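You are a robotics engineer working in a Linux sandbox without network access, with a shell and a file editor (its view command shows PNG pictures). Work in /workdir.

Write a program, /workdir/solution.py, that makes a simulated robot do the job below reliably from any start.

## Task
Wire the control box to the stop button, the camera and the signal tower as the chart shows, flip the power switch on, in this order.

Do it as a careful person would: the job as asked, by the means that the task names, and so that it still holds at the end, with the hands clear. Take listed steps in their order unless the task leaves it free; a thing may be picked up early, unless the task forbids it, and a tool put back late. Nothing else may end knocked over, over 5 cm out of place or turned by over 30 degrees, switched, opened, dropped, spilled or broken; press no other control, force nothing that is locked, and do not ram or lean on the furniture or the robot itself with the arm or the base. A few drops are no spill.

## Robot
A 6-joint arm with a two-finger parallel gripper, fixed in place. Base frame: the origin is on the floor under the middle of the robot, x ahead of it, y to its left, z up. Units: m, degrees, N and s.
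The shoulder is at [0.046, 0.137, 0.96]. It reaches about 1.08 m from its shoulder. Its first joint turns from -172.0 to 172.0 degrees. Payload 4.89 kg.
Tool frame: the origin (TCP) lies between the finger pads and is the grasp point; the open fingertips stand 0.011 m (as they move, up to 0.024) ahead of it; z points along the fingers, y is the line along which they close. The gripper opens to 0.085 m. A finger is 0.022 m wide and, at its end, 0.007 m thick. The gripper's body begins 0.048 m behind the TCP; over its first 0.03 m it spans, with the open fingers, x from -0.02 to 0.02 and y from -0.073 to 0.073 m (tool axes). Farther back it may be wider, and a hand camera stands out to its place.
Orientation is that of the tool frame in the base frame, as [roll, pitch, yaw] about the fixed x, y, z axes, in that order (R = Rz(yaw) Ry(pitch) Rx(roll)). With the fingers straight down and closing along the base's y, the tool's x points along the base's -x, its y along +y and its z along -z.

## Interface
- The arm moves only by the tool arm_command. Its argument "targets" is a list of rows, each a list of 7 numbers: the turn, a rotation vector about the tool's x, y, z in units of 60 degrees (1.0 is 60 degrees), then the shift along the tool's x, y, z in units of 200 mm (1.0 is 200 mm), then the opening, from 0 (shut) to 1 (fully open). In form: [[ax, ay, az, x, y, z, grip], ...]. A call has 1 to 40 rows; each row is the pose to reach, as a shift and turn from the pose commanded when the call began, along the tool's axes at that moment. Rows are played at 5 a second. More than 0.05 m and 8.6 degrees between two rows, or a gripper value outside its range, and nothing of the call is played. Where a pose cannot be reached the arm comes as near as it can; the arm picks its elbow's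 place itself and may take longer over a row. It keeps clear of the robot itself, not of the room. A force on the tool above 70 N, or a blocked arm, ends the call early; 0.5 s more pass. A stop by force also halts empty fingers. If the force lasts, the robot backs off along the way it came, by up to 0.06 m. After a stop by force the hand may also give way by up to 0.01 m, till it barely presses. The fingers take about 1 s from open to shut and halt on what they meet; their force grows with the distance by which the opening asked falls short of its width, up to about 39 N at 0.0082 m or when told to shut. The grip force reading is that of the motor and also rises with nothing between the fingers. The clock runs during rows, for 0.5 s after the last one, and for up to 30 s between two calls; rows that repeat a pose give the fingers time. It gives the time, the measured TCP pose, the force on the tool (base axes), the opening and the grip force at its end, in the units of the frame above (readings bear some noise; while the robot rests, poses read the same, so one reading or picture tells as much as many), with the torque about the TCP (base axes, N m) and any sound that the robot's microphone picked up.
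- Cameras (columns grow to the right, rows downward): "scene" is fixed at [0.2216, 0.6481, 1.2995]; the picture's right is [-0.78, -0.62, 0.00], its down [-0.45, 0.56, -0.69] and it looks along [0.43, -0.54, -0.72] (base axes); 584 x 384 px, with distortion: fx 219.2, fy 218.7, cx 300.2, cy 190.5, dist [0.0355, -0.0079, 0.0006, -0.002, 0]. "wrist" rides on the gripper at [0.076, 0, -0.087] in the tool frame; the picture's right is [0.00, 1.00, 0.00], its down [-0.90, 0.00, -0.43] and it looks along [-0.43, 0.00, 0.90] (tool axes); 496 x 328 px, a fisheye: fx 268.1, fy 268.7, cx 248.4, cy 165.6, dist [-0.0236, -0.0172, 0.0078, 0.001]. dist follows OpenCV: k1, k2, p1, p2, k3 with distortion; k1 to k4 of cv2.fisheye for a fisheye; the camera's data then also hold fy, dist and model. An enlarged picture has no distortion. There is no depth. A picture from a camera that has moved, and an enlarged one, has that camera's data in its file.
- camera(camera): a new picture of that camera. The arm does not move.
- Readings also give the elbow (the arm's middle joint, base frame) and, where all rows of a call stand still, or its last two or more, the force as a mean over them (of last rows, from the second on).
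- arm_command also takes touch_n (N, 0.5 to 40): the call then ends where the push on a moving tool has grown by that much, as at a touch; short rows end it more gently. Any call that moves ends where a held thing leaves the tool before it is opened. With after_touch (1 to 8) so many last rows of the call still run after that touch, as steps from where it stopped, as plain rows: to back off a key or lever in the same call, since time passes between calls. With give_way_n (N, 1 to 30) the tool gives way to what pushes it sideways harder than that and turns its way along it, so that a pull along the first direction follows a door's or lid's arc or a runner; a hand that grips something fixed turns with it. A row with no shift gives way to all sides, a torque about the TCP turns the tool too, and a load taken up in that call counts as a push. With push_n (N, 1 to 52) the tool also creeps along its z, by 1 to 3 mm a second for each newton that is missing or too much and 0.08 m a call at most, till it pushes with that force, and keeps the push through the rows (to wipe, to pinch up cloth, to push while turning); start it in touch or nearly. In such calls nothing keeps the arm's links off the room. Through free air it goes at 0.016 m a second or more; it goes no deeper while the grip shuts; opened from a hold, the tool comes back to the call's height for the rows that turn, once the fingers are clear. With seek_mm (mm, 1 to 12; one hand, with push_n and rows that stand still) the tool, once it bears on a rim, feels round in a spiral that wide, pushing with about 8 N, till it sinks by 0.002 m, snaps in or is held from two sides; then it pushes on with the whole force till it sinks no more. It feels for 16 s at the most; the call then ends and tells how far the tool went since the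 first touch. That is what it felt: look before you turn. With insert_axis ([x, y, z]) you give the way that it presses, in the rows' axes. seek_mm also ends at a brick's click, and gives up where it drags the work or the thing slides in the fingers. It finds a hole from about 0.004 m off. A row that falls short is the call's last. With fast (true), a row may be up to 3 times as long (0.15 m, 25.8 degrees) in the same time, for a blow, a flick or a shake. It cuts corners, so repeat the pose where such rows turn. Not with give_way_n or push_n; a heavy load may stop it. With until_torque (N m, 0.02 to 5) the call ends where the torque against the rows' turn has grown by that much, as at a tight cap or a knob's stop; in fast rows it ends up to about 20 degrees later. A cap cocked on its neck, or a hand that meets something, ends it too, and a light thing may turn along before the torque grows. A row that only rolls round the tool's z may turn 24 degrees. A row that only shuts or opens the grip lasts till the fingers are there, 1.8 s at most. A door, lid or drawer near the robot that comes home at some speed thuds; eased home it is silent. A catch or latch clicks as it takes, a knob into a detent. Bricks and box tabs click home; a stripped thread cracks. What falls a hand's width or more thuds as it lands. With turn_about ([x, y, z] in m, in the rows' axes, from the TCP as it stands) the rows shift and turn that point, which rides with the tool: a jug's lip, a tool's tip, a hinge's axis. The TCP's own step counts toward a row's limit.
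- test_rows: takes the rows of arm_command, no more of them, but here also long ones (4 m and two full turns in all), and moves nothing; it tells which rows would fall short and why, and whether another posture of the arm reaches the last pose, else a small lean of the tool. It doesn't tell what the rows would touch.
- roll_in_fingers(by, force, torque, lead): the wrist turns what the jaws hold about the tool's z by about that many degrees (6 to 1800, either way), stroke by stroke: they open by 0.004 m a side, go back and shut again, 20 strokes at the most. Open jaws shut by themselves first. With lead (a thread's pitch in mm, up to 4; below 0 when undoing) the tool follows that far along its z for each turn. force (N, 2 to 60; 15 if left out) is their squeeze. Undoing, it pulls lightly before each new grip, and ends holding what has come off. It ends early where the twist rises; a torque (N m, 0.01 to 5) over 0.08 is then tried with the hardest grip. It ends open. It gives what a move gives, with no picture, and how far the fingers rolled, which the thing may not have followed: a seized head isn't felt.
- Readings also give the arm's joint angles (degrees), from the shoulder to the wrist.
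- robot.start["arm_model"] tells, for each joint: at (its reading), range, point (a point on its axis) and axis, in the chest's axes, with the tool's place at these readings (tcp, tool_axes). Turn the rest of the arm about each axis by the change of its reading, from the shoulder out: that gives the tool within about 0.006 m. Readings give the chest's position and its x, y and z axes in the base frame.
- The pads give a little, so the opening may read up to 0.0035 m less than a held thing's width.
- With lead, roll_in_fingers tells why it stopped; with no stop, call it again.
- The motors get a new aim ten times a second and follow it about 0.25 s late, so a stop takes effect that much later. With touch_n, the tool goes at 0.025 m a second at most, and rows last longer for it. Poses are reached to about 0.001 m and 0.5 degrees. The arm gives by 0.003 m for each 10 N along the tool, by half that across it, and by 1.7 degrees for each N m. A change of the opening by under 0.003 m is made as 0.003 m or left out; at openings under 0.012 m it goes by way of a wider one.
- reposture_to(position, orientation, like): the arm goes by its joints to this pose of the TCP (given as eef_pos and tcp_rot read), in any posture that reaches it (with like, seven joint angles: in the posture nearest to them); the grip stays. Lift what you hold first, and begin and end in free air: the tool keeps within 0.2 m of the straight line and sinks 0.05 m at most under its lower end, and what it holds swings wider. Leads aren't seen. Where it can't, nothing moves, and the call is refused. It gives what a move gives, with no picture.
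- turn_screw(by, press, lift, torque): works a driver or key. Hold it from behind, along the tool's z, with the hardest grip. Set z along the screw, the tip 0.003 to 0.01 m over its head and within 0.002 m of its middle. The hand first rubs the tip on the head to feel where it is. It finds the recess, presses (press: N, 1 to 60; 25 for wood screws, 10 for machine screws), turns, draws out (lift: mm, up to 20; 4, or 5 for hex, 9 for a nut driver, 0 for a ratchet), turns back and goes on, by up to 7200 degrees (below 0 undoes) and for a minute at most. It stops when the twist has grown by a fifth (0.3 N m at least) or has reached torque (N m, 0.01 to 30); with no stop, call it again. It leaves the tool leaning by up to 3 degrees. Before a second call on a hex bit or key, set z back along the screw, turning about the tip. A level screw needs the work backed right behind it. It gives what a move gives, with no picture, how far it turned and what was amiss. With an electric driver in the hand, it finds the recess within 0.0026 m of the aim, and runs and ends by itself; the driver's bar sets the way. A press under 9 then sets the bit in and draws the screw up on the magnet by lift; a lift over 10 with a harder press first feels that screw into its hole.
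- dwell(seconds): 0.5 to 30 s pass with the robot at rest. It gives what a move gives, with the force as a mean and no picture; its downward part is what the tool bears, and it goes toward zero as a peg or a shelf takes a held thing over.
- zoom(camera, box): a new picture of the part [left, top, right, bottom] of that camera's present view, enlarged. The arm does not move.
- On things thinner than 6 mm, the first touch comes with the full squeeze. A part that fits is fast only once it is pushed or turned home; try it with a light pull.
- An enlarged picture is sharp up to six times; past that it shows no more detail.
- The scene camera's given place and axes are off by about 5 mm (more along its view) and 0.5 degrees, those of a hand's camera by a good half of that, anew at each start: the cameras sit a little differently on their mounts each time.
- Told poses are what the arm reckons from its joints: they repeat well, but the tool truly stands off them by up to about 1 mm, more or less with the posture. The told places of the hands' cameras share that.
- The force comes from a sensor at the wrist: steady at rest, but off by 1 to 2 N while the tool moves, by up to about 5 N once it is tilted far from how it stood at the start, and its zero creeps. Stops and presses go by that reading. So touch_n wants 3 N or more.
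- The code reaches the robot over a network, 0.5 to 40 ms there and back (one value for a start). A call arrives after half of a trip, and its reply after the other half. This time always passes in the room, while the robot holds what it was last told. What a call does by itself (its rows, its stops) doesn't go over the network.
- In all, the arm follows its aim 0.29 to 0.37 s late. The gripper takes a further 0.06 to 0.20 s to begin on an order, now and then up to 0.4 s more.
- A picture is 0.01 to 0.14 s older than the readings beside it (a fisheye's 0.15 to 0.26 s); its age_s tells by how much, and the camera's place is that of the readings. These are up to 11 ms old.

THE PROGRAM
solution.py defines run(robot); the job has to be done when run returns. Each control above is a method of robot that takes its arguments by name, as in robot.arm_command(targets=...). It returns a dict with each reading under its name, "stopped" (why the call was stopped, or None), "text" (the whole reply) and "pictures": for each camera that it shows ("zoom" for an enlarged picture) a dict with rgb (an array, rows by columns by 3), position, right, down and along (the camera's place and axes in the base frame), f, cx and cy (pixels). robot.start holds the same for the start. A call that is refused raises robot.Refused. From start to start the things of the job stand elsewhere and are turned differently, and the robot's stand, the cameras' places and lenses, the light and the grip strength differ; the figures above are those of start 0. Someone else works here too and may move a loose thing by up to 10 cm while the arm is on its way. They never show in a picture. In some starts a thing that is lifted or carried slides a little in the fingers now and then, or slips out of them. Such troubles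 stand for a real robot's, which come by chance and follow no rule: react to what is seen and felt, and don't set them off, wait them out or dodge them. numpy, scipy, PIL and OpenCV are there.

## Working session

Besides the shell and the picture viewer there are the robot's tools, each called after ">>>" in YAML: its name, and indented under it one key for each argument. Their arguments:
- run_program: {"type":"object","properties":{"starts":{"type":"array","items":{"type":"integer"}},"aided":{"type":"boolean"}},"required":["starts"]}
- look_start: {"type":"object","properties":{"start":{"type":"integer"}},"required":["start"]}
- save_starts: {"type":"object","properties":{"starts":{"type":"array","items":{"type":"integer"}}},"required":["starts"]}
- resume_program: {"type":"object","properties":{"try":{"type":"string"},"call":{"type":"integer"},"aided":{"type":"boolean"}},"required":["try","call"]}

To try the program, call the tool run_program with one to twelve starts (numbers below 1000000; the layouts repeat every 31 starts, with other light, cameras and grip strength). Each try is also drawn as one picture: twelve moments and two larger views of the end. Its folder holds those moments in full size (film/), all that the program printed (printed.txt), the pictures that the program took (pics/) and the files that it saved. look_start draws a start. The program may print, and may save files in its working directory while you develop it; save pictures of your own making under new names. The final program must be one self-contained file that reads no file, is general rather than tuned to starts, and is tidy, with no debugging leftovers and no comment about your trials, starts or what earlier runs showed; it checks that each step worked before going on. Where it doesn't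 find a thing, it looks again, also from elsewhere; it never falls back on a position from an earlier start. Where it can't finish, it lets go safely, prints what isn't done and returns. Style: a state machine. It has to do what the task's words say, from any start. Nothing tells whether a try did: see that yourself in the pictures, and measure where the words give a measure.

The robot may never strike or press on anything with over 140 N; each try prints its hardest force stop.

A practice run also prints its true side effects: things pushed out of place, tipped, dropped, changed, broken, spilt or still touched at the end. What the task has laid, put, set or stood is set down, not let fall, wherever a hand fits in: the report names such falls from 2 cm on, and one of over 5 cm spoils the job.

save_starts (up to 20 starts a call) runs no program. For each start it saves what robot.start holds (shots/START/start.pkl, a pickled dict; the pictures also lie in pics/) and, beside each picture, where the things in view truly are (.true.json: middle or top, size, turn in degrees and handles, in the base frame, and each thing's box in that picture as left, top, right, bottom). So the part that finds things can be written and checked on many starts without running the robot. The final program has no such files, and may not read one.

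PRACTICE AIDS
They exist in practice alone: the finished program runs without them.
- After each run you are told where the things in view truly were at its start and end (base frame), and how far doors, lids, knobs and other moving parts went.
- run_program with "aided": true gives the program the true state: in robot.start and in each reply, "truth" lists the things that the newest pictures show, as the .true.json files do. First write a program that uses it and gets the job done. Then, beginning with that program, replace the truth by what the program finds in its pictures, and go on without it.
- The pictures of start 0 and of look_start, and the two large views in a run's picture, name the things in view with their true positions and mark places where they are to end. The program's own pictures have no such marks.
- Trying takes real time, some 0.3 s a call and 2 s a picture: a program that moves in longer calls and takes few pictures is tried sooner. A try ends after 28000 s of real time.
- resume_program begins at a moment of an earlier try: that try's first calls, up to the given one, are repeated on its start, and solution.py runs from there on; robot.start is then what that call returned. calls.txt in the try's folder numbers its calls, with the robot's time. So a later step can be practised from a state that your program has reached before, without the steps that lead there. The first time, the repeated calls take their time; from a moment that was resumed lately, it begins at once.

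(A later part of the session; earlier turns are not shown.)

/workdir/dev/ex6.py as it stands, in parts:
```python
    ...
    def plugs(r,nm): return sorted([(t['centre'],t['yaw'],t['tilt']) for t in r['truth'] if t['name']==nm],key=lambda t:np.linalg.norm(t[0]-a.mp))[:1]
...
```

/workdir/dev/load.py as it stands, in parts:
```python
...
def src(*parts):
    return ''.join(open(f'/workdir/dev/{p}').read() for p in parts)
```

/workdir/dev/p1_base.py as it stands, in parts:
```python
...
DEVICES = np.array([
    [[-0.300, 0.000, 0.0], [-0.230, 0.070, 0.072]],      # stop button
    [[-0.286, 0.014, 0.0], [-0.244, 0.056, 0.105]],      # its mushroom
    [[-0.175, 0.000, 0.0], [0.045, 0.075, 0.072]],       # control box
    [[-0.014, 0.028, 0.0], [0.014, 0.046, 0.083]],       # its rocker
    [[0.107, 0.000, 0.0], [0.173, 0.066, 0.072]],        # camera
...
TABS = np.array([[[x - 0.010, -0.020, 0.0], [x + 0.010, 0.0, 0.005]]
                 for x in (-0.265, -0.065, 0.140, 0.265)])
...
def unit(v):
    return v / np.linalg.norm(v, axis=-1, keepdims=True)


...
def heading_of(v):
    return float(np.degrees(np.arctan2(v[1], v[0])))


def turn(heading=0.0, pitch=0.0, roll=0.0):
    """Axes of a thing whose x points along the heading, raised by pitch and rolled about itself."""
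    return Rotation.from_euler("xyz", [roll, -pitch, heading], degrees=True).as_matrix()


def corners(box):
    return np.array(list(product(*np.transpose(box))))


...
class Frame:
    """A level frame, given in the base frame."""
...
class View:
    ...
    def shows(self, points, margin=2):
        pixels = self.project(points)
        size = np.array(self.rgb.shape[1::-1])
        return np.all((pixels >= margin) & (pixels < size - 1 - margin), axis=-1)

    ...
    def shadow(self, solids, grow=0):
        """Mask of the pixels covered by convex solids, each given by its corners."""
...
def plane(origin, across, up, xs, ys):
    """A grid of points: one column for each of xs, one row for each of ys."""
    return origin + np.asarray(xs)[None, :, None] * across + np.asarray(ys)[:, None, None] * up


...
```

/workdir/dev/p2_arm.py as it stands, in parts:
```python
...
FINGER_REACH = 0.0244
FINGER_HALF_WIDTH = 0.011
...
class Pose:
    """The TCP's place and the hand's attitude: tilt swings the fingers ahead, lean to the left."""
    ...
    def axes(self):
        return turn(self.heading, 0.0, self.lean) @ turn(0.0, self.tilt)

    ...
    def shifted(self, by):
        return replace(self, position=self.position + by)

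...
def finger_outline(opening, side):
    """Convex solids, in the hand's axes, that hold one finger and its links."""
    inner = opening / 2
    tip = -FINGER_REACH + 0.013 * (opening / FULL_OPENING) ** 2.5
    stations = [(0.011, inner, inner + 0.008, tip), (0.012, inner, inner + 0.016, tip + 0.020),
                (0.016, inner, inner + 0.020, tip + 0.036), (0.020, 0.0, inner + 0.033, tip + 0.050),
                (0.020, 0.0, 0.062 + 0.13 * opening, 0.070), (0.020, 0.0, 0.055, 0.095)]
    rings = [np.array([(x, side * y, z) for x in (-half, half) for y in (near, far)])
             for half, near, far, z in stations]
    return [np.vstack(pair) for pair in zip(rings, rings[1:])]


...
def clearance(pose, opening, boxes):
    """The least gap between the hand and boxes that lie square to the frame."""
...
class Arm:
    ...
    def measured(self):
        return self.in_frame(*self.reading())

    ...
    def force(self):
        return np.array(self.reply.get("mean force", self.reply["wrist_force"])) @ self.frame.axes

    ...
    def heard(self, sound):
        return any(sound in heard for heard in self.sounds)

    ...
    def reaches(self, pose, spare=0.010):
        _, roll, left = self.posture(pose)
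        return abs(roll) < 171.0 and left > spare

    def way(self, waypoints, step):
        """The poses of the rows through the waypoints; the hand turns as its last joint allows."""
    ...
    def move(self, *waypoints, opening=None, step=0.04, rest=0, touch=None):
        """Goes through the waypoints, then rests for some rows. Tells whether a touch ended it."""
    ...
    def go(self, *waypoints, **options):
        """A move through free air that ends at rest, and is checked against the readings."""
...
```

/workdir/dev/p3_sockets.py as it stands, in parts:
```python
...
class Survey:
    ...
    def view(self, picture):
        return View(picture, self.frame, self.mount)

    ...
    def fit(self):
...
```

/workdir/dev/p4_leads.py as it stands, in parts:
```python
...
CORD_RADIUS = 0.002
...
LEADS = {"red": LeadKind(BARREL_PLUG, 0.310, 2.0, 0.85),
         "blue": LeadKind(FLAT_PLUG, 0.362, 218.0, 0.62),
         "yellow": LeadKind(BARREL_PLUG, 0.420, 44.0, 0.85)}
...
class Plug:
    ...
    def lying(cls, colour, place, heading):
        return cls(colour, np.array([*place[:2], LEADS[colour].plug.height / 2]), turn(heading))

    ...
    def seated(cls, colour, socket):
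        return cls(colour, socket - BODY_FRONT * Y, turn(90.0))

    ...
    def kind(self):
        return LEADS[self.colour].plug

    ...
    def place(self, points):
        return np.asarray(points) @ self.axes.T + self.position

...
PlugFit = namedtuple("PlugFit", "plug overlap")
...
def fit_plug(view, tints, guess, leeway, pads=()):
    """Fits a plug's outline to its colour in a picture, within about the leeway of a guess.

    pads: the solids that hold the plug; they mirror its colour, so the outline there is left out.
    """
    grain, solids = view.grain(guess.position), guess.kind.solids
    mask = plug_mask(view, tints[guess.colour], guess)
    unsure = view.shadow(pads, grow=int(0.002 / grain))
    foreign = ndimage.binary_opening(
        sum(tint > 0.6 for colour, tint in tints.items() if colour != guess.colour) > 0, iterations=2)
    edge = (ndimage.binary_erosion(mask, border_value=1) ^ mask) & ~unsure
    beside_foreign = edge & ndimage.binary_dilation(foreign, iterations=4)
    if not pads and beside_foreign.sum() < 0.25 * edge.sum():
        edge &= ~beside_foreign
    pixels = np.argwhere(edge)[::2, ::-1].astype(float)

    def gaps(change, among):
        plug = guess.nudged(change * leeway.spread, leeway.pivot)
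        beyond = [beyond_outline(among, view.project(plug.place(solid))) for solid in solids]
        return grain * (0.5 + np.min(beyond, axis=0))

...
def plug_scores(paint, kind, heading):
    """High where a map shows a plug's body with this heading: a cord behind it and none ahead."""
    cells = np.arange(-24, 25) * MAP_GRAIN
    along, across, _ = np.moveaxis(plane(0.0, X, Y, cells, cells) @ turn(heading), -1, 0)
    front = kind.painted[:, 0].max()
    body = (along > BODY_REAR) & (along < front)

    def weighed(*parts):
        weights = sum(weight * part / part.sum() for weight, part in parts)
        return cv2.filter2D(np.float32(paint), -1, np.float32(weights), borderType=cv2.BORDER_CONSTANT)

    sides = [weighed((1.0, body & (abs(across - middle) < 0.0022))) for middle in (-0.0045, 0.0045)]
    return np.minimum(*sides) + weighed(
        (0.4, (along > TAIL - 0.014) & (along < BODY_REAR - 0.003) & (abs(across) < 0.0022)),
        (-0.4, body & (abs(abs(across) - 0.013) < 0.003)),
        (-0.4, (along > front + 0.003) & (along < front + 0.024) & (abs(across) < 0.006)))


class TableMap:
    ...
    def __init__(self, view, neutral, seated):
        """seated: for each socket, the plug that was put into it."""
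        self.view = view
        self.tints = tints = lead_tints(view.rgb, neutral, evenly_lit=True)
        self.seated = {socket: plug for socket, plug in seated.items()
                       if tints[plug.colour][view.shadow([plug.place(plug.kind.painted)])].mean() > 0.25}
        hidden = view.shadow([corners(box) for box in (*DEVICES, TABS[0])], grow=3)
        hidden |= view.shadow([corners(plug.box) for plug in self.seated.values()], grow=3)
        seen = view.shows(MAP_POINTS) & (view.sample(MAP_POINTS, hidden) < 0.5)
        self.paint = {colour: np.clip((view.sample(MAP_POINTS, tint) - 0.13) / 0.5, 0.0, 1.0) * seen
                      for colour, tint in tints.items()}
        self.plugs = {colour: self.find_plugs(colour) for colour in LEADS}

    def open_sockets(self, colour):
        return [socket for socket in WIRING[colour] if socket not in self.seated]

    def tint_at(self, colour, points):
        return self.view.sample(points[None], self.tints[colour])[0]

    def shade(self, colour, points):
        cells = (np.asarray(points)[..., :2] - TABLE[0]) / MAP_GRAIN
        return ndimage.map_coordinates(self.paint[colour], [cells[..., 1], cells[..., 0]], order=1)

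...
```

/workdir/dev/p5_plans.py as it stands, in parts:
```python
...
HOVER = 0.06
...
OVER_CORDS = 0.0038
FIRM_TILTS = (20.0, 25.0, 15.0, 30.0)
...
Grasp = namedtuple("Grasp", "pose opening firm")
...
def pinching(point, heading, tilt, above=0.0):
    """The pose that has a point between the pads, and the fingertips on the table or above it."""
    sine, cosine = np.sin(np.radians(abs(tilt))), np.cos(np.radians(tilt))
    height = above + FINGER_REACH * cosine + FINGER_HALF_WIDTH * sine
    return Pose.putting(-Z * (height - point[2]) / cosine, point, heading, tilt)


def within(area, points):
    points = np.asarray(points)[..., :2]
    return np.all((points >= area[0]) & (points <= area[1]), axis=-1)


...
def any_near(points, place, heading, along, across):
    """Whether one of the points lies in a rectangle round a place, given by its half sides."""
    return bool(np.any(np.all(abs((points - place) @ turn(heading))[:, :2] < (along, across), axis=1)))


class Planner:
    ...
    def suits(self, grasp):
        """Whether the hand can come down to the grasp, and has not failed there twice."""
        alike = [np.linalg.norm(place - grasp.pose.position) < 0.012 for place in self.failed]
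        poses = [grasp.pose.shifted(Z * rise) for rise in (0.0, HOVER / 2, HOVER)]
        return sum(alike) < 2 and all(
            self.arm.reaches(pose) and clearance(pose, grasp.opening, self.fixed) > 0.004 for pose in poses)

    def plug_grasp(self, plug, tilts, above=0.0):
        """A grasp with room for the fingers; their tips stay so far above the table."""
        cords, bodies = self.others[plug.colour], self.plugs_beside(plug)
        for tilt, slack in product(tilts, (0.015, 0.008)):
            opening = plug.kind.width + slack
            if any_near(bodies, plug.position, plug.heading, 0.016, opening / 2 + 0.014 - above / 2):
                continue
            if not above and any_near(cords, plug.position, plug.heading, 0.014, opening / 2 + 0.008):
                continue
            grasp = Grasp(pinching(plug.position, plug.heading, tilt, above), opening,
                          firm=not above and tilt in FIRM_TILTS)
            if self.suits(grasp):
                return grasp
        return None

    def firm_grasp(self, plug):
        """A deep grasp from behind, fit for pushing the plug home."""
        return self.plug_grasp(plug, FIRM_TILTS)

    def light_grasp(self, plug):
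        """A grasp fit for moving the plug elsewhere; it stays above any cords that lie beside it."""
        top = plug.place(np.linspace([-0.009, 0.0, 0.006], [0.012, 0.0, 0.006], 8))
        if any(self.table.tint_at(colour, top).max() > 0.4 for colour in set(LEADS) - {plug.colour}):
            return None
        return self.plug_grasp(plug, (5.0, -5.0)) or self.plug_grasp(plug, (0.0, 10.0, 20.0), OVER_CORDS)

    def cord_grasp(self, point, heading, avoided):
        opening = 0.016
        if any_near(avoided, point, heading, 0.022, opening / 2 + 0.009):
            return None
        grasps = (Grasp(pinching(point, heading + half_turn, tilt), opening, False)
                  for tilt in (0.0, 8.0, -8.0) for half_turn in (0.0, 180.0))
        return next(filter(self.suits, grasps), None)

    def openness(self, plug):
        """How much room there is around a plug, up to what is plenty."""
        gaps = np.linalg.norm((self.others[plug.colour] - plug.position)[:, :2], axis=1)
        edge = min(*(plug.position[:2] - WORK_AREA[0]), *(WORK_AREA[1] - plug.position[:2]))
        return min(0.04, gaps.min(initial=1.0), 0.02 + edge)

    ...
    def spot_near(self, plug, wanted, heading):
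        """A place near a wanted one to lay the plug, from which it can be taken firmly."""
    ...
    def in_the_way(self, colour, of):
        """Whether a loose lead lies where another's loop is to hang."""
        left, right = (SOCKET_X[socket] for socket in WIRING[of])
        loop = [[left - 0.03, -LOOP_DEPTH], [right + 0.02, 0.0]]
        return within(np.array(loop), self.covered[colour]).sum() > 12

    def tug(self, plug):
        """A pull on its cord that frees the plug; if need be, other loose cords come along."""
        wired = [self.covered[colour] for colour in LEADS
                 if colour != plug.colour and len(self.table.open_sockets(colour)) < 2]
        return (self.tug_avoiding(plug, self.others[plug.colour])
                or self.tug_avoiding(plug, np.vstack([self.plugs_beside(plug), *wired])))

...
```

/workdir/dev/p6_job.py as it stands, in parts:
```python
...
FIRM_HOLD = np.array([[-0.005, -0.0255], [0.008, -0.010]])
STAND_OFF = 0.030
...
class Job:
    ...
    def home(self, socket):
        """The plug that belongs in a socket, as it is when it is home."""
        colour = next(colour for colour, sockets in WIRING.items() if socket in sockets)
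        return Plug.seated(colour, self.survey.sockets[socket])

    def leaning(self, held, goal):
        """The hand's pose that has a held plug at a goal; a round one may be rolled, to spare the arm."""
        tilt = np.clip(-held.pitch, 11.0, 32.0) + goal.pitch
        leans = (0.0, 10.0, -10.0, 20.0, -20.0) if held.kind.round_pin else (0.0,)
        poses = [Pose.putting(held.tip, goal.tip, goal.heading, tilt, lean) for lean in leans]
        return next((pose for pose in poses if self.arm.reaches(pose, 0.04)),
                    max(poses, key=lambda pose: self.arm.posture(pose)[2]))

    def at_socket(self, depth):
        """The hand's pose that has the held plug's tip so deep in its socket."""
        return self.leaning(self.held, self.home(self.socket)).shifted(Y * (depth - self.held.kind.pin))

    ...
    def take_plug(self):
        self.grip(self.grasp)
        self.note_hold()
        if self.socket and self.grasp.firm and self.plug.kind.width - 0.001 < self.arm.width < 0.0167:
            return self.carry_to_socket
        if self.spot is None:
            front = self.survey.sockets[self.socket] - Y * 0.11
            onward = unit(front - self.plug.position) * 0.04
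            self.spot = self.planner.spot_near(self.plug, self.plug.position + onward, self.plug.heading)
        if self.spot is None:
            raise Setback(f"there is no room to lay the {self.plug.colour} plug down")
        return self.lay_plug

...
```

```bash
cd /workdir && cat dev/hook.py dev/faults.py; cat tmp/sum.py
```

```text
# ---- dev hook
import pickle as _pk, time as _tm, traceback as _tb
_LOG = open('log.txt', 'w')
def log(*a): print(*a, file=_LOG, flush=True)
class _Spy:
    def __init__(s, robot): s._r = robot; s.n = 0; s.last = robot.start; s.pics = []; s.start = robot.start; s.truth = None; s.Refused = robot.Refused
    def __getattr__(s, name):
        f = getattr(s._r, name)
        def call(**kw):
            r = f(**kw); s.n += 1
            if 'eef_pos' in r: s.last = r
            s.truth = r.get('truth') or s.truth
            for cam, p in (r.get('pictures') or {}).items():
                s.pics.append({'n': s.n, 'cam': cam, 'pic': p, 'tcp': s.last['eef_pos'], 'rot': s.last['tcp_rot'], 'w': s.last['gripper_width'], 'truth': r.get('truth')})
            if name == 'arm_command':
                log(f"#{s.n} t={r['clock']} rows={len(kw['targets'])} p={r['eef_pos']} r={r['tcp_rot']} F={r.get('mean force', r['wrist_force'])} w={r['gripper_width']} j7={r['joint angles'][6]} el={r['joint angles'][3]} {r.get('heard', '')} {(r['stopped'] or '')[:110]} {[l[:120] for l in r['text'].splitlines() if 'reach' in l] or ''}")
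            else: log(f"#{s.n} {name}")
            return r
        return call
_run = run
def run(robot):
    spy = _Spy(robot); t = _tm.time()
    try: _run(spy)
    finally:
        log('real', round(_tm.time() - t), 'pics', len(spy.pics))
        for p in spy.pics: p['pic'] = {**p['pic'], 'rgb': cv2.imencode('.png', np.ascontiguousarray(p['pic']['rgb']))[1]}
        _pk.dump(spy.pics, open('pics.pkl', 'wb'))
_N = [0]
def dev_survey(job):
    _pk.dump((job.survey.frame.origin, job.survey.frame.yaw, job.survey.mount), open('sv.pkl', 'wb'))
    log('   survey', job.survey.frame, np.round(job.survey.mount * 1e3, 1), len(job.survey.sightings))
def dev_truth(job, plug):
    tr = job.robot.truth
    if not tr: return ''
    F = job.arm.frame
    L = [t for t in tr if t['name'] == plug.colour + ' plug']
    if not L: return ''
    t = min(L, key=lambda t: np.linalg.norm(F.from_base(t['centre']) - plug.position))
    h = t['yaw'] + 90 - F.yaw
    c = plug.place(X * (0.005 if plug.colour == 'blue' else 0.003))
    return f"TRUE-est {np.round((F.from_base(t['centre']) - c) @ turn(plug.heading) * 1e3, 1)} dh={wrap(h - plug.heading):.1f} tilt={t['tilt']} pitch={plug.pitch:.1f}"
def dev_fit(job, view, guess, fit):
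    im = view.rgb[..., ::-1].copy()
    m = getattr(fit_plug, 'mask', None)
    if m is not None and fit.overlap: im[m ^ ndimage.binary_erosion(m)] = (255, 255, 255)
    for s in fit.plug.kind.solids:
        cv2.polylines(im, [cv2.convexHull(np.int32(view.project(fit.plug.place(s)) * 16))], True, (0, 255, 0), 1, cv2.LINE_AA, 4)
    cv2.putText(im, f"#{job.robot.n} {fit.overlap:.2f}", (4, 490), 0, 0.7, (0, 255, 255), 2)
    cv2.imwrite(f"fit{job.robot.n:03d}.jpg", im)
    job.robot.pics[-1]['guess'] = (guess.colour, guess.position, guess.axes); job.robot.pics[-1]['neutral'] = job.neutral
    log('   fit', guess.colour, round(fit.overlap, 2), np.round(fit.plug.position * 1e3, 1), round(fit.plug.heading, 1), 'moved', np.round((fit.plug.position - guess.position) @ guess.axes * 1e3, 1), dev_truth(job, fit.plug))
def dev_map(job):
    M = job.table
    g = plane(Z * 0.005, X, Y, np.arange(-0.42, 0.5, 0.001), np.arange(0.05, -0.33, -0.001))
    im = np.ascontiguousarray(M.view.sample(g).astype(np.uint8)[..., ::-1])
    px = lambda p: (int((p[0] + 0.42) * 1000), int((0.05 - p[1]) * 1000))
    for L in M.plugs.values():
        for p in L: cv2.arrowedLine(im, px(p.place(X * 0.02)), px(p.place(X * 0.05)), (0, 255, 0), 1)
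    cv2.putText(im, f"#{job.robot.n}", (4, 372), 0, 0.8, (0, 255, 255), 2)
    cv2.imwrite(f"map{job.robot.n:03d}.jpg", im)
    log('   map', list(M.seated), {c: [(*np.int32(p.position[:2] * 1e3).tolist(), int(p.heading)) for p in L] for c, L in M.plugs.items()})

# ---- dev: the program itself lets go of plugs / aims badly, to exercise its recovery code
_rng = [None]; _left = Counter(drop=5, half=1, aim=1)
def _rand(job):
    if _rng[0] is None: _rng[0] = np.random.default_rng(int(job.robot.start['pictures']['scene']['rgb'].sum()) % 2**31)
    return _rng[0]
_draw = Job.draw
def _draw_f(self, *waypoints):
    r = _rand(self)
    if self.held is not None and _left['drop'] > 0 and r.random() < (0.6 if self.held.colour == 'blue' else 0.3):
        _left['drop'] -= 1
        way = self.arm.way(waypoints, 0.02); k = int(r.integers(2, max(3, len(way))))
        log('   FAULT drop', self.held.colour, k, len(way))
        self.arm.move(*way[:k], step=0.021, touch=9.0)
        self.arm.move(*way[k:k + 3], opening=0.05, step=0.021, rest=2)
        self.arm.set_opening(0.0)
        raise Setback('FAULT drop')
    return _draw(self, *waypoints)
Job.draw = _draw_f
_push = Job.push_home
def push_home(self):
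    r = _rand(self); u = r.random()
    if _left['half'] > 0 and u < 0.25:
        _left['half'] -= 1
        d = float(r.choice([0.003, 0.006, 0.008, 0.010]))
        log('   FAULT half', self.held.colour, d)
        self.in_doubt = self.socket
        self.arm.move(self.at_socket(-0.004).shifted(self.socket_shift), step=0.008)
        self.arm.move(self.at_socket(d).shifted(self.socket_shift), step=0.002, rest=2)
        self.arm.set_opening(0.03); self.held = None
        raise Setback('FAULT half')
    if _left['aim'] > 0 and u > 0.7:
        _left['aim'] -= 1
        e = r.choice([-1, 1]) * 0.0045 * (X if r.random() < 0.5 else Z)
        log('   FAULT aim', self.held.colour, e)
        self.socket_shift = self.socket_shift + e
    return _push(self)
Job.push_home = push_home
import sys,glob,re
for d in sorted(glob.glob('/workdir/runs/'+sys.argv[1]),key=lambda d:(d.split('/')[-1][:3],int(d.split('start')[-1]))):
    try: L=open(d+'/log.txt').read().splitlines()
    except: print(d,'no log'); continue
    st=[l.split()[1] for l in L if l.startswith('STATE')]
    snaps=[]
    for i,l in enumerate(L):
        if l.startswith('   push') and 'snap' in l:
            prev=[-float(re.search(r'\[\s*\S+\s+(\S+)',x).group(1)) for x in L[max(0,i-30):i+1] if x.startswith('   push')][-3:]
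            snaps.append(int(max(prev)))
    t=[re.search(r't=(\S+)',l).group(1) for l in L if l.startswith('#') and ' t=' in l][-1]
    print(d.split('/')[-1],'t',t,[l for l in L if l.startswith('real')],{k:st.count(k) for k in ('look_over','lay_plug','pull_cord','push_home','retake_plug')},snaps,[l[10:17]+l[-6:] for l in L if 'rocker' in l])
    for i,l in enumerate(L):
        if l.startswith('SETBACK'):
            n=[x.split()[0] for x in L[:i] if x.startswith('#')]
            print('     ',n[-1] if n else '',l[8:150])
```

```bash
cd /workdir && cp -r dev dev_bak5 && grep -n '.\{101,\}' dev/p[1-6]*.py | grep -v '# dev$' | cut -c1-170; python3 - <<'E'
import ast,collections
src=open('/workdir/solution.py').read()
t=ast.parse(src)
names=collections.Counter()
for n in ast.walk(t):
    if isinstance(n,ast.Name) and isinstance(n.ctx,ast.Load): names[n.id]+=1
    if isinstance(n,ast.Attribute) and isinstance(n.ctx,ast.Load): names[n.attr]+=1
for n in ast.walk(t):
    if isinstance(n,(ast.FunctionDef,ast.ClassDef)) and not names[n.name] and not n.name.startswith('__'): print('unused def',n.name)
    if isinstance(n,ast.Name) and isinstance(n.ctx,ast.Store) and not names[n.id] and n.id!='_': print('unused name',n.id,n.lineno)
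    if isinstance(n,ast.Attribute) and isinstance(n.ctx,ast.Store) and not names[n.attr]: print('unused attr',n.attr,n.lineno)
    if isinstance(n,(ast.Import,ast.ImportFrom)):
        for a in n.names:
            if not names[a.asname or a.name]: print('unused import',a.name)
for f in ast.walk(t):
    if isinstance(f,ast.FunctionDef):
        loads={n.id for n in ast.walk(f) if isinstance(n,ast.Name) and isinstance(n.ctx,ast.Load)}
        for n in ast.walk(f):
            if isinstance(n,ast.Name) and isinstance(n.ctx,ast.Store) and n.id not in loads and n.id!='_': print('local unused',f.name,n.id)
        for a in f.args.args:
            if a.arg not in loads and a.arg not in('self','cls'): print('arg unused',f.name,a.arg)
E
```

```text
dev/p1_base.py:166:RIG_FACES = ([("yellow", (x, y, z)) for x in (-0.288, -0.242) for y, z in ((0.0, 0.03), (0.01, 0.07))]
dev/p2_arm.py:48:        return self.place([(x, 0.0, -FINGER_REACH) for x in (-FINGER_HALF_WIDTH, FINGER_HALF_WIDTH)])[:, 2].min()
dev/p2_arm.py:61:        return Pose(*(a + (b - a) * share for a, b in zip(vars(self).values(), vars(other).values())))
dev/p2_arm.py:72:                (0.016, inner, inner + 0.020, tip + 0.036), (0.020, 0.0, inner + 0.033, tip + 0.050),
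dev/p3_sockets.py:78:            frame, mount, sockets = Frame(state[:3], state[3]), state[4:10], state[10:].reshape(-1, 3)
dev/p4_leads.py:89:        """The plug shifted, and turned (rotation vector) about a point on its axis, in its own axes."""
dev/p4_leads.py:91:        return Plug(self.colour, self.place(change[:3] + pivot * (X - turned @ X)), self.axes @ turned)
dev/p4_leads.py:105:    balanced = cv2.GaussianBlur(rgb.astype(np.float32), (0, 0), 0.6) * np.float32(neutral.mean() / neutral)
dev/p4_leads.py:134:    own = (tint > 0.5) & view.shadow([guess.place(corners([[-0.022, -0.016, 0.0], [0.022, 0.016, 0.0]]))])
dev/p4_leads.py:153:        sum(tint > 0.6 for colour, tint in tints.items() if colour != guess.colour) > 0, iterations=2)
dev/p4_leads.py:166:        return np.hstack([np.sqrt(40.0 / len(among)) * np.arctan(gaps(change, among) / tolerance), change])
dev/p4_leads.py:178:    return PlugFit(plug, (mask & outline & judged).sum() / max(1, ((mask | outline) & judged).sum()))
dev/p4_leads.py:198:        return cv2.filter2D(np.float32(paint), -1, np.float32(weights), borderType=cv2.BORDER_CONSTANT)
dev/p4_leads.py:215:                       if tints[plug.colour][view.shadow([plug.place(plug.kind.painted)])].mean() > 0.25}
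dev/p4_leads.py:244:            ways = [Plug.lying(colour, place, headings[index] + half_turn) for half_turn in (0.0, 180.0)]
dev/p4_leads.py:259:            scores = self.shade(plug.colour, points[-1] + ahead).mean(axis=1) - 0.1 * (bends / 36.0) ** 2
dev/p5_plans.py:12:PARKING = {"blue": ((-0.070, -0.130), (0.335, -0.160)), "yellow": ((-0.075, -0.245), (0.385, -0.240))}
dev/p5_plans.py:43:    return bool(np.any(np.all(abs((points - place) @ turn(heading))[:, :2] < (along, across), axis=1)))
dev/p5_plans.py:52:        stubs = [[plug.box + [[0.0, -0.03, -0.004], [0.0, 0.0, 0.0]]] for plug in table.seated.values()]
dev/p5_plans.py:55:        self.others = {colour: np.vstack([self.covered[other] for other in LEADS if other != colour])
dev/p5_plans.py:61:                  if other.colour != plug.colour or np.linalg.norm(other.position - plug.position) > 0.02]
dev/p5_plans.py:69:            self.arm.reaches(pose) and clearance(pose, grasp.opening, self.fixed) > 0.004 for pose in poses)
dev/p5_plans.py:76:            if any_near(bodies, plug.position, plug.heading, 0.016, opening / 2 + 0.014 - above / 2):
dev/p5_plans.py:78:            if not above and any_near(cords, plug.position, plug.heading, 0.014, opening / 2 + 0.008):
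dev/p5_plans.py:91:        """A grasp fit for moving the plug elsewhere; it stays above any cords that lie beside it."""
dev/p5_plans.py:93:        if any(self.table.tint_at(colour, top).max() > 0.4 for colour in set(LEADS) - {plug.colour}):
dev/p5_plans.py:95:        return self.plug_grasp(plug, (5.0, -5.0)) or self.plug_grasp(plug, (0.0, 10.0, 20.0), OVER_CORDS)
dev/p5_plans.py:112:        """Whether so much cord reaches from the lead's seated plug, if any, to each of the places."""
dev/p5_plans.py:124:        spots.sort(key=lambda spot: np.linalg.norm(spot.position[:2] - wanted[:2]) - 4.0 * self.openness(spot))
dev/p5_plans.py:126:                     if self.arm.reaches(pinching(spot.position, heading, 15.0).shifted(Z * HOVER), 0.0)
dev/p5_plans.py:151:            grasp = self.cord_grasp(cord[index], heading_of(cord[index - 2] - cord[index + 2]), avoided)
dev/p5_plans.py:157:            chain = np.vstack([cord[index:1:-4], cord[0], plug.position * [1, 1, 0] + CORD_RADIUS * Z])
dev/p5_plans.py:165:        options = [(moved, tug) for _, moved, tug in sorted(options, key=lambda option: option[0])[:250]
dev/p6_job.py:6:SOCKET_VIEWS = [(-0.07, 90, 40, 0.25), (-0.20, 120, 40, 0.22), (-0.15, 55, 30, 0.23), (0.02, 120, 40, 0.22),
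dev/p6_job.py:11:TRIES = np.array([(0, 0, 0), (0, 0, -1.8), (0, 0, 1.8), (1.4, 0, 0), (-1.4, 0, 0), (0, 0, -3.5), (0, 0, 3.5)]) / 1000
dev/p6_job.py:66:        now = {**picture, "position": position + lens[:, 3], "right": lens[:, 0], "down": lens[:, 1],
dev/p6_job.py:78:        pads = [self.arm.measured.place(finger_outline(self.arm.width, side)[0]) for side in (-1, 1) if self.held]
dev/p6_job.py:112:        """Lowers the hand to a pose until it feels something. Gives how far short of it that was."""
dev/p6_job.py:123:        """The hand's pose that has a held plug at a goal; a round one may be rolled, to spare the arm."""
dev/p6_job.py:132:        return self.leaning(self.held, self.home(self.socket)).shifted(Y * (depth - self.held.kind.pin))
dev/p6_job.py:148:        for bearing, tilt in [(b, t) for t in (15.0, 30.0) for b in (50.0, 20.0, 80.0, -10.0, -40.0)]:
dev/p6_job.py:207:        spots = plane(0.0, X, Y, np.arange(-0.15, 0.15, 0.02), np.arange(-0.26, -0.07, 0.02)).reshape(-1, 3)
dev/p6_job.py:240:            self.planner.firm_grasp(pair[0]) is not None, self.planner.light_grasp(pair[0]) is not None))
dev/p6_job.py:244:        """Chooses a plug, and a spot for it, of a lead that lies where an earlier one's loop belongs."""
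dev/p6_job.py:248:            if len(self.table.plugs[colour]) < 2 or not any(self.planner.in_the_way(colour, of) for of in earlier):
dev/p6_job.py:311:        if self.socket and self.grasp.firm and self.plug.kind.width - 0.001 < self.arm.width < 0.0167:
dev/p6_job.py:316:            self.spot = self.planner.spot_near(self.plug, self.plug.position + onward, self.plug.heading)
dev/p6_job.py:334:                   and pose.place(self.held.tip)[1] < nearest for pose in self.arm.way(route, 0.01)[5:]):
dev/p6_job.py:348:        pose = next((pose for pose in poses if self.arm.reaches(pose.shifted(Z * 0.045), 0.0)), None)
dev/p6_job.py:385:        if fit.overlap < 0.88 or not 7.0 < -held.pitch < 36.0 or not within(FIRM_HOLD, held.position[::2]):
dev/p6_job.py:430:            self.arm.move(self.arm.pose.shifted(Y * (self.arm.force[1] + 2.0) / 3000.0), step=0.003, rest=2)
dev/p6_job.py:449:        return socket in self.seated and fit.overlap > 0.7 and abs(short[0]) < 0.004 and short[1] < 0.0022
dev/p6_job.py:458:            if fit.overlap > 0.8 and np.linalg.norm(fit.plug.tip - home.tip) < home.kind.pin + 0.004:
dev/p6_job.py:472:        self.arm.go(pose.shifted(-self.plug.axes[:, 0] * 0.02), self.at_socket(-STAND_OFF), step=0.004)
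dev/p6_job.py:487:        """Presses the rocker's ON end with the shut fingers, then feels whether it has stayed down."""
dev/p6_job.py:492:        while not self.arm.heard("click") and self.arm.measured.position[2] > top.position[2] - 0.0034:
dev/p6_job.py:493:            if (self.arm.force - idle)[2] > 45.0 or self.arm.pose.position[2] < top.position[2] - 0.025:
dev/p6_job.py:529:        print("Not done: " + "; ".join(missing) if missing else "All three leads are wired and the power is on.")
```

```bash
cd /workdir && cat > tmp/tidy.py <<'E'
import sys
def sub(f, *pairs):
    p='/workdir/dev/'+f; s=open(p).read()
    for a,b in pairs:
        assert s.count(a)==1,(f,a,s.count(a))
        s=s.replace(a,b)
    open(p,'w').write(s)
sub('p1_base.py',
('''RIG_FACES = ([("yellow", (x, y, z)) for x in (-0.288, -0.242) for y, z in ((0.0, 0.03), (0.01, 0.07))]
''','''RIG_FACES = ([("yellow", (x, *yz)) for x in (-0.288, -0.242) for yz in ((0.0, 0.03), (0.01, 0.07))]
'''))
sub('p2_arm.py',
('''        return self.place([(x, 0.0, -FINGER_REACH) for x in (-FINGER_HALF_WIDTH, FINGER_HALF_WIDTH)])[:, 2].min()
''','''        edges = [(side * FINGER_HALF_WIDTH, 0.0, -FINGER_REACH) for side in (-1, 1)]
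        return self.place(edges)[:, 2].min()
'''),
('''        return Pose(*(a + (b - a) * share for a, b in zip(vars(self).values(), vars(other).values())))
''','''        pairs = zip(vars(self).values(), vars(other).values())
        return Pose(*(a + (b - a) * share for a, b in pairs))
'''),
('''    stations = [(0.011, inner, inner + 0.008, tip), (0.012, inner, inner + 0.016, tip + 0.020),
                (0.016, inner, inner + 0.020, tip + 0.036), (0.020, 0.0, inner + 0.033, tip + 0.050),
                (0.020, 0.0, 0.062 + 0.13 * opening, 0.070), (0.020, 0.0, 0.055, 0.095)]
''','''    stations = [(0.011, inner, inner + 0.008, tip),
                (0.012, inner, inner + 0.016, tip + 0.020),
                (0.016, inner, inner + 0.020, tip + 0.036),
                (0.020, 0.0, inner + 0.033, tip + 0.050),
                (0.020, 0.0, 0.062 + 0.13 * opening, 0.070),
                (0.020, 0.0, 0.055, 0.095)]
'''))
sub('p3_sockets.py',
('''            frame, mount, sockets = Frame(state[:3], state[3]), state[4:10], state[10:].reshape(-1, 3)
''','''            frame, mount = Frame(state[:3], state[3]), state[4:10]
            sockets = state[10:].reshape(-1, 3)
'''))
sub('p4_leads.py',
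('''        """The plug shifted, and turned (rotation vector) about a point on its axis, in its own axes."""
''','''        """The plug shifted and turned (its own axes) about a point on its axis."""
'''),
('''        return Plug(self.colour, self.place(change[:3] + pivot * (X - turned @ X)), self.axes @ turned)
''','''        shift = change[:3] + pivot * (X - turned @ X)
        return Plug(self.colour, self.place(shift), self.axes @ turned)
'''),
('''    balanced = cv2.GaussianBlur(rgb.astype(np.float32), (0, 0), 0.6) * np.float32(neutral.mean() / neutral)
''','''    gains = np.float32(neutral.mean() / neutral)
    balanced = cv2.GaussianBlur(rgb.astype(np.float32), (0, 0), 0.6) * gains
'''),
('''    own = (tint > 0.5) & view.shadow([guess.place(corners([[-0.022, -0.016, 0.0], [0.022, 0.016, 0.0]]))])
''','''    around = guess.place(corners([[-0.022, -0.016, 0.0], [0.022, 0.016, 0.0]]))
    own = (tint > 0.5) & view.shadow([around])
'''),
('''    foreign = ndimage.binary_opening(
        sum(tint > 0.6 for colour, tint in tints.items() if colour != guess.colour) > 0, iterations=2)
''','''    foreign = [tint > 0.6 for colour, tint in tints.items() if colour != guess.colour]
    foreign = ndimage.binary_opening(np.any(foreign, axis=0), iterations=2)
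'''),
('''        return np.hstack([np.sqrt(40.0 / len(among)) * np.arctan(gaps(change, among) / tolerance), change])
''','''        weight = np.sqrt(40.0 / len(among))
        return np.hstack([weight * np.arctan(gaps(change, among) / tolerance), change])
'''),
('''    return PlugFit(plug, (mask & outline & judged).sum() / max(1, ((mask | outline) & judged).sum()))
''','''    both, either = (mask & outline)[judged].sum(), (mask | outline)[judged].sum()
    return PlugFit(plug, both / max(1, either))
'''),
('''        weights = sum(weight * part / part.sum() for weight, part in parts)
        return cv2.filter2D(np.float32(paint), -1, np.float32(weights), borderType=cv2.BORDER_CONSTANT)
''','''        weights = np.float32(sum(weight * part / part.sum() for weight, part in parts))
        return cv2.filter2D(np.float32(paint), -1, weights, borderType=cv2.BORDER_CONSTANT)
'''),
('''    sides = [weighed((1.0, body & (abs(across - middle) < 0.0022))) for middle in (-0.0045, 0.0045)]
''','''    sides = [weighed((1.0, body & (abs(across - side) < 0.0022))) for side in (-0.0045, 0.0045)]
'''),
('''        self.seated = {socket: plug for socket, plug in seated.items()
                       if tints[plug.colour][view.shadow([plug.place(plug.kind.painted)])].mean() > 0.25}
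''','''        self.seated = {socket: plug for socket, plug in seated.items() if self.shows(plug)}
'''),
('''    def open_sockets(self, colour):
''','''    def shows(self, plug):
        body = self.view.shadow([plug.place(plug.kind.painted)])
        return self.tints[plug.colour][body].mean() > 0.25

    def open_sockets(self, colour):
'''),
('''            ways = [Plug.lying(colour, place, headings[index] + half_turn) for half_turn in (0.0, 180.0)]
''','''            ways = [Plug.lying(colour, place, headings[index] + flip) for flip in (0.0, 180.0)]
'''),
('''            scores = self.shade(plug.colour, points[-1] + ahead).mean(axis=1) - 0.1 * (bends / 36.0) ** 2
            heading += bends[np.argmax(scores)]
''','''            shades = self.shade(plug.colour, points[-1] + ahead).mean(axis=1)
            heading += bends[np.argmax(shades - 0.1 * (bends / 36.0) ** 2)]
'''))
sub('p5_plans.py',
('''PARKING = {"blue": ((-0.070, -0.130), (0.335, -0.160)), "yellow": ((-0.075, -0.245), (0.385, -0.240))}
''','''PARKING = {"blue": ((-0.070, -0.130), (0.335, -0.160)),
           "yellow": ((-0.075, -0.245), (0.385, -0.240))}
'''),
('''    return bool(np.any(np.all(abs((points - place) @ turn(heading))[:, :2] < (along, across), axis=1)))
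''','''    offsets = abs((points - place) @ turn(heading))[:, :2]
    return bool(np.any(np.all(offsets < (along, across), axis=1)))
'''),
('''        stubs = [[plug.box + [[0.0, -0.03, -0.004], [0.0, 0.0, 0.0]]] for plug in table.seated.values()]
        self.fixed = np.vstack([DEVICES, TABS, *stubs])
''','''        stub = [[0.0, -0.03, -0.004], [0.0, 0.0, 0.0]]
        self.fixed = np.array([*DEVICES, *TABS, *(p.box + stub for p in table.seated.values())])
'''),
('''        self.others = {colour: np.vstack([self.covered[other] for other in LEADS if other != colour])
                       for colour in LEADS}
''','''        self.others = {colour: np.vstack([self.covered[lead] for lead in LEADS if lead != colour])
                       for colour in LEADS}
'''),
('''                  if other.colour != plug.colour or np.linalg.norm(other.position - plug.position) > 0.02]
''','''                  if other.colour != plug.colour
                  or np.linalg.norm(other.position - plug.position) > 0.02]
'''),
('''        return sum(alike) < 2 and all(
            self.arm.reaches(pose) and clearance(pose, grasp.opening, self.fixed) > 0.004 for pose in poses)
''','''        return sum(alike) < 2 and all(
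            self.arm.reaches(pose) and clearance(pose, grasp.opening, self.fixed) > 0.004
            for pose in poses)
'''),
('''        for tilt, slack in product(tilts, (0.015, 0.008)):
            opening = plug.kind.width + slack
            if any_near(bodies, plug.position, plug.heading, 0.016, opening / 2 + 0.014 - above / 2):
                continue
            if not above and any_near(cords, plug.position, plug.heading, 0.014, opening / 2 + 0.008):
                continue
            grasp = Grasp(pinching(plug.position, plug.heading, tilt, above), opening,
                          firm=not above and tilt in FIRM_TILTS)
''','''        place, heading = plug.position, plug.heading
        for tilt, slack in product(tilts, (0.015, 0.008)):
            opening = plug.kind.width + slack
            if any_near(bodies, place, heading, 0.016, opening / 2 + 0.014 - above / 2):
                continue
            if not above and any_near(cords, place, heading, 0.014, opening / 2 + 0.008):
                continue
            grasp = Grasp(pinching(place, heading, tilt, above), opening,
                          firm=not above and tilt in FIRM_TILTS)
'''),
('''        """A grasp fit for moving the plug elsewhere; it stays above any cords that lie beside it."""
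''','''        """A grasp fit for moving the plug elsewhere; it stays above any cords beside it."""
'''),
('''        if any(self.table.tint_at(colour, top).max() > 0.4 for colour in set(LEADS) - {plug.colour}):
            return None
        return self.plug_grasp(plug, (5.0, -5.0)) or self.plug_grasp(plug, (0.0, 10.0, 20.0), OVER_CORDS)
''','''        if any(self.table.tint_at(lead, top).max() > 0.4 for lead in LEADS if lead != plug.colour):
            return None
        return (self.plug_grasp(plug, (5.0, -5.0))
                or self.plug_grasp(plug, (0.0, 10.0, 20.0), OVER_CORDS))
'''),
('''        """Whether so much cord reaches from the lead's seated plug, if any, to each of the places."""
''','''        """Whether so much cord reaches from the lead's seated plug, if any, to each place."""
'''),
('''        spots.sort(key=lambda spot: np.linalg.norm(spot.position[:2] - wanted[:2]) - 4.0 * self.openness(spot))
        return next((spot for spot in spots
                     if self.arm.reaches(pinching(spot.position, heading, 15.0).shifted(Z * HOVER), 0.0)
                     and self.firm_grasp(spot)), None)
''','''
        def cost(spot):
            return np.linalg.norm(spot.position[:2] - wanted[:2]) - 4.0 * self.openness(spot)

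        def handy(spot):
            over = pinching(spot.position, heading, 15.0).shifted(Z * HOVER)
            return self.arm.reaches(over, 0.0) and self.firm_grasp(spot)

        return next(filter(handy, sorted(spots, key=cost)), None)
'''),
('''            grasp = self.cord_grasp(cord[index], heading_of(cord[index - 2] - cord[index + 2]), avoided)
''','''            along = heading_of(cord[index - 2] - cord[index + 2])
            grasp = self.cord_grasp(cord[index], along, avoided)
'''),
('''            chain = np.vstack([cord[index:1:-4], cord[0], plug.position * [1, 1, 0] + CORD_RADIUS * Z])
''','''            chain = np.vstack([cord[index:1:-4], cord[0], [*plug.position[:2], CORD_RADIUS]])
'''),
('''        options = [(moved, tug) for _, moved, tug in sorted(options, key=lambda option: option[0])[:250]
                   if self.arm.reaches(tug.goal)]
''','''        options.sort(key=lambda option: option[0])
        options = [(moved, tug) for _, moved, tug in options[:250] if self.arm.reaches(tug.goal)]
'''))
sub('p6_job.py',
('''SOCKET_VIEWS = [(-0.07, 90, 40, 0.25), (-0.20, 120, 40, 0.22), (-0.15, 55, 30, 0.23), (0.02, 120, 40, 0.22),
                (0.14, 90, 25, 0.24), (0.20, 60, 40, 0.22), (0.24, 90, 40, 0.22)]
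''','''SOCKET_VIEWS = [(-0.07, 90, 40, 0.25), (-0.20, 120, 40, 0.22), (-0.15, 55, 30, 0.23),
                (0.02, 120, 40, 0.22), (0.14, 90, 25, 0.24), (0.20, 60, 40, 0.22),
                (0.24, 90, 40, 0.22)]
'''),
('''TRIES = np.array([(0, 0, 0), (0, 0, -1.8), (0, 0, 1.8), (1.4, 0, 0), (-1.4, 0, 0), (0, 0, -3.5), (0, 0, 3.5)]) / 1000
''','''TRIES = [0.0 * Z, -0.0018 * Z, 0.0018 * Z, 0.0014 * X, -0.0014 * X, -0.0035 * Z, 0.0035 * Z]
'''),
('''        now = {**picture, "position": position + lens[:, 3], "right": lens[:, 0], "down": lens[:, 1],
               "along": lens[:, 2]}
''','''        now = {**picture, "position": position + lens[:, 3],
               "right": lens[:, 0], "down": lens[:, 1], "along": lens[:, 2]}
'''),
('''        pads = [self.arm.measured.place(finger_outline(self.arm.width, side)[0]) for side in (-1, 1) if self.held]
''','''        pads = [self.arm.measured.place(finger_outline(self.arm.width, side)[0])
                for side in (-1, 1) if self.held]
'''),
('''        """Lowers the hand to a pose until it feels something. Gives how far short of it that was."""
''','''        """Lowers the hand to a pose until it feels something. Gives how far short that was."""
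'''),
('''        """The hand's pose that has a held plug at a goal; a round one may be rolled, to spare the arm."""
''','''        """The hand's pose that has a held plug at a goal; a round plug is rolled to gain reach."""
'''),
('''        return self.leaning(self.held, self.home(self.socket)).shifted(Y * (depth - self.held.kind.pin))
''','''        at_home = self.leaning(self.held, self.home(self.socket))
        return at_home.shifted(Y * (depth - self.held.kind.pin))
'''),
('''        for bearing, tilt in [(b, t) for t in (15.0, 30.0) for b in (50.0, 20.0, 80.0, -10.0, -40.0)]:
''','''        for tilt, bearing in product((15.0, 30.0), (50.0, 20.0, 80.0, -10.0, -40.0)):
'''),
('''        spots = plane(0.0, X, Y, np.arange(-0.15, 0.15, 0.02), np.arange(-0.26, -0.07, 0.02)).reshape(-1, 3)
        covered = np.vstack(list(self.planner.covered.values()))
        spot = max(spots, key=lambda spot: np.linalg.norm(covered - spot, axis=1).min(initial=1.0))
''','''        spots = plane(0.0, X, Y, np.arange(-0.15, 0.15, 0.02), np.arange(-0.26, -0.07, 0.02))
        covered = np.vstack(list(self.planner.covered.values()))
        spot = max(spots.reshape(-1, 3),
                   key=lambda spot: np.linalg.norm(covered - spot, axis=1).min(initial=1.0))
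'''),
('''            self.planner.firm_grasp(pair[0]) is not None, self.planner.light_grasp(pair[0]) is not None))
''','''            bool(self.planner.firm_grasp(pair[0])), bool(self.planner.light_grasp(pair[0]))))
'''),
('''        """Chooses a plug, and a spot for it, of a lead that lies where an earlier one's loop belongs."""
''','''        """Chooses a plug, and a spot for it, of a lead that lies in an earlier one's way."""
'''),
('''            if len(self.table.plugs[colour]) < 2 or not any(self.planner.in_the_way(colour, of) for of in earlier):
''','''            in_the_way = any(self.planner.in_the_way(colour, of) for of in earlier)
            if len(self.table.plugs[colour]) < 2 or not in_the_way:
'''),
('''        if self.socket and self.grasp.firm and self.plug.kind.width - 0.001 < self.arm.width < 0.0167:
''','''        square = self.plug.kind.width - 0.001 < self.arm.width < 0.0167
        if self.socket and self.grasp.firm and square:
'''),
('''            onward = unit(front - self.plug.position) * 0.04
            self.spot = self.planner.spot_near(self.plug, self.plug.position + onward, self.plug.heading)
''','''            wanted = self.plug.position + unit(front - self.plug.position) * 0.04
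            self.spot = self.planner.spot_near(self.plug, wanted, self.plug.heading)
'''),
('''                   and pose.place(self.held.tip)[1] < nearest for pose in self.arm.way(route, 0.01)[5:]):
''','''                   and pose.place(self.held.tip)[1] < nearest
                   for pose in self.arm.way(route, 0.01)[5:]):
'''),
('''        pose = next((pose for pose in poses if self.arm.reaches(pose.shifted(Z * 0.045), 0.0)), None)
''','''        pose = next((p for p in poses if self.arm.reaches(p.shifted(Z * 0.045), 0.0)), None)
'''),
('''        if fit.overlap < 0.88 or not 7.0 < -held.pitch < 36.0 or not within(FIRM_HOLD, held.position[::2]):
''','''        firm = 7.0 < -held.pitch < 36.0 and within(FIRM_HOLD, held.position[::2])
        if fit.overlap < 0.88 or not firm:
'''),
('''            self.arm.move(self.arm.pose.shifted(Y * (self.arm.force[1] + 2.0) / 3000.0), step=0.003, rest=2)
''','''            relief = Y * (self.arm.force[1] + 2.0) / 3000.0
            self.arm.move(self.arm.pose.shifted(relief), step=0.003, rest=2)
'''),
('''        return socket in self.seated and fit.overlap > 0.7 and abs(short[0]) < 0.004 and short[1] < 0.0022
''','''        deep = fit.overlap > 0.7 and abs(short[0]) < 0.004 and short[1] < 0.0022
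        return socket in self.seated and deep
'''),
('''            if fit.overlap > 0.8 and np.linalg.norm(fit.plug.tip - home.tip) < home.kind.pin + 0.004:
''','''            off = np.linalg.norm(fit.plug.tip - home.tip)
            if fit.overlap > 0.8 and off < home.kind.pin + 0.004:
'''),
('''        self.arm.go(pose.shifted(-self.plug.axes[:, 0] * 0.02), self.at_socket(-STAND_OFF), step=0.004)
''','''        drawn = pose.shifted(-self.plug.axes[:, 0] * 0.02)
        self.arm.go(drawn, self.at_socket(-STAND_OFF), step=0.004)
'''),
('''        """Presses the rocker's ON end with the shut fingers, then feels whether it has stayed down."""
''','''        """Presses the rocker's ON end with the shut fingers, then feels whether it stays down."""
'''),
('''        while not self.arm.heard("click") and self.arm.measured.position[2] > top.position[2] - 0.0034:
            if (self.arm.force - idle)[2] > 45.0 or self.arm.pose.position[2] < top.position[2] - 0.025:
                break
''','''        while not self.arm.heard("click"):
            sunk, asked = ((top.position - p.position)[2] for p in (self.arm.measured, self.arm.pose))
            if sunk > 0.0034 or asked > 0.025 or (self.arm.force - idle)[2] > 45.0:
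                break
'''),
('''        print("Not done: " + "; ".join(missing) if missing else "All three leads are wired and the power is on.")
''','''        if missing:
            print("Not done: " + "; ".join(missing))
        else:
            print("All three leads are wired and the power is on.")
'''))
E
python3 tmp/tidy.py && grep -n '.\{101,\}' dev/p[1-6]*.py | grep -v '# dev$' | cut -c1-170
```

```text
dev/p6_job.py:505:            sunk, asked = ((top.position - p.position)[2] for p in (self.arm.measured, self.arm.pose))
```

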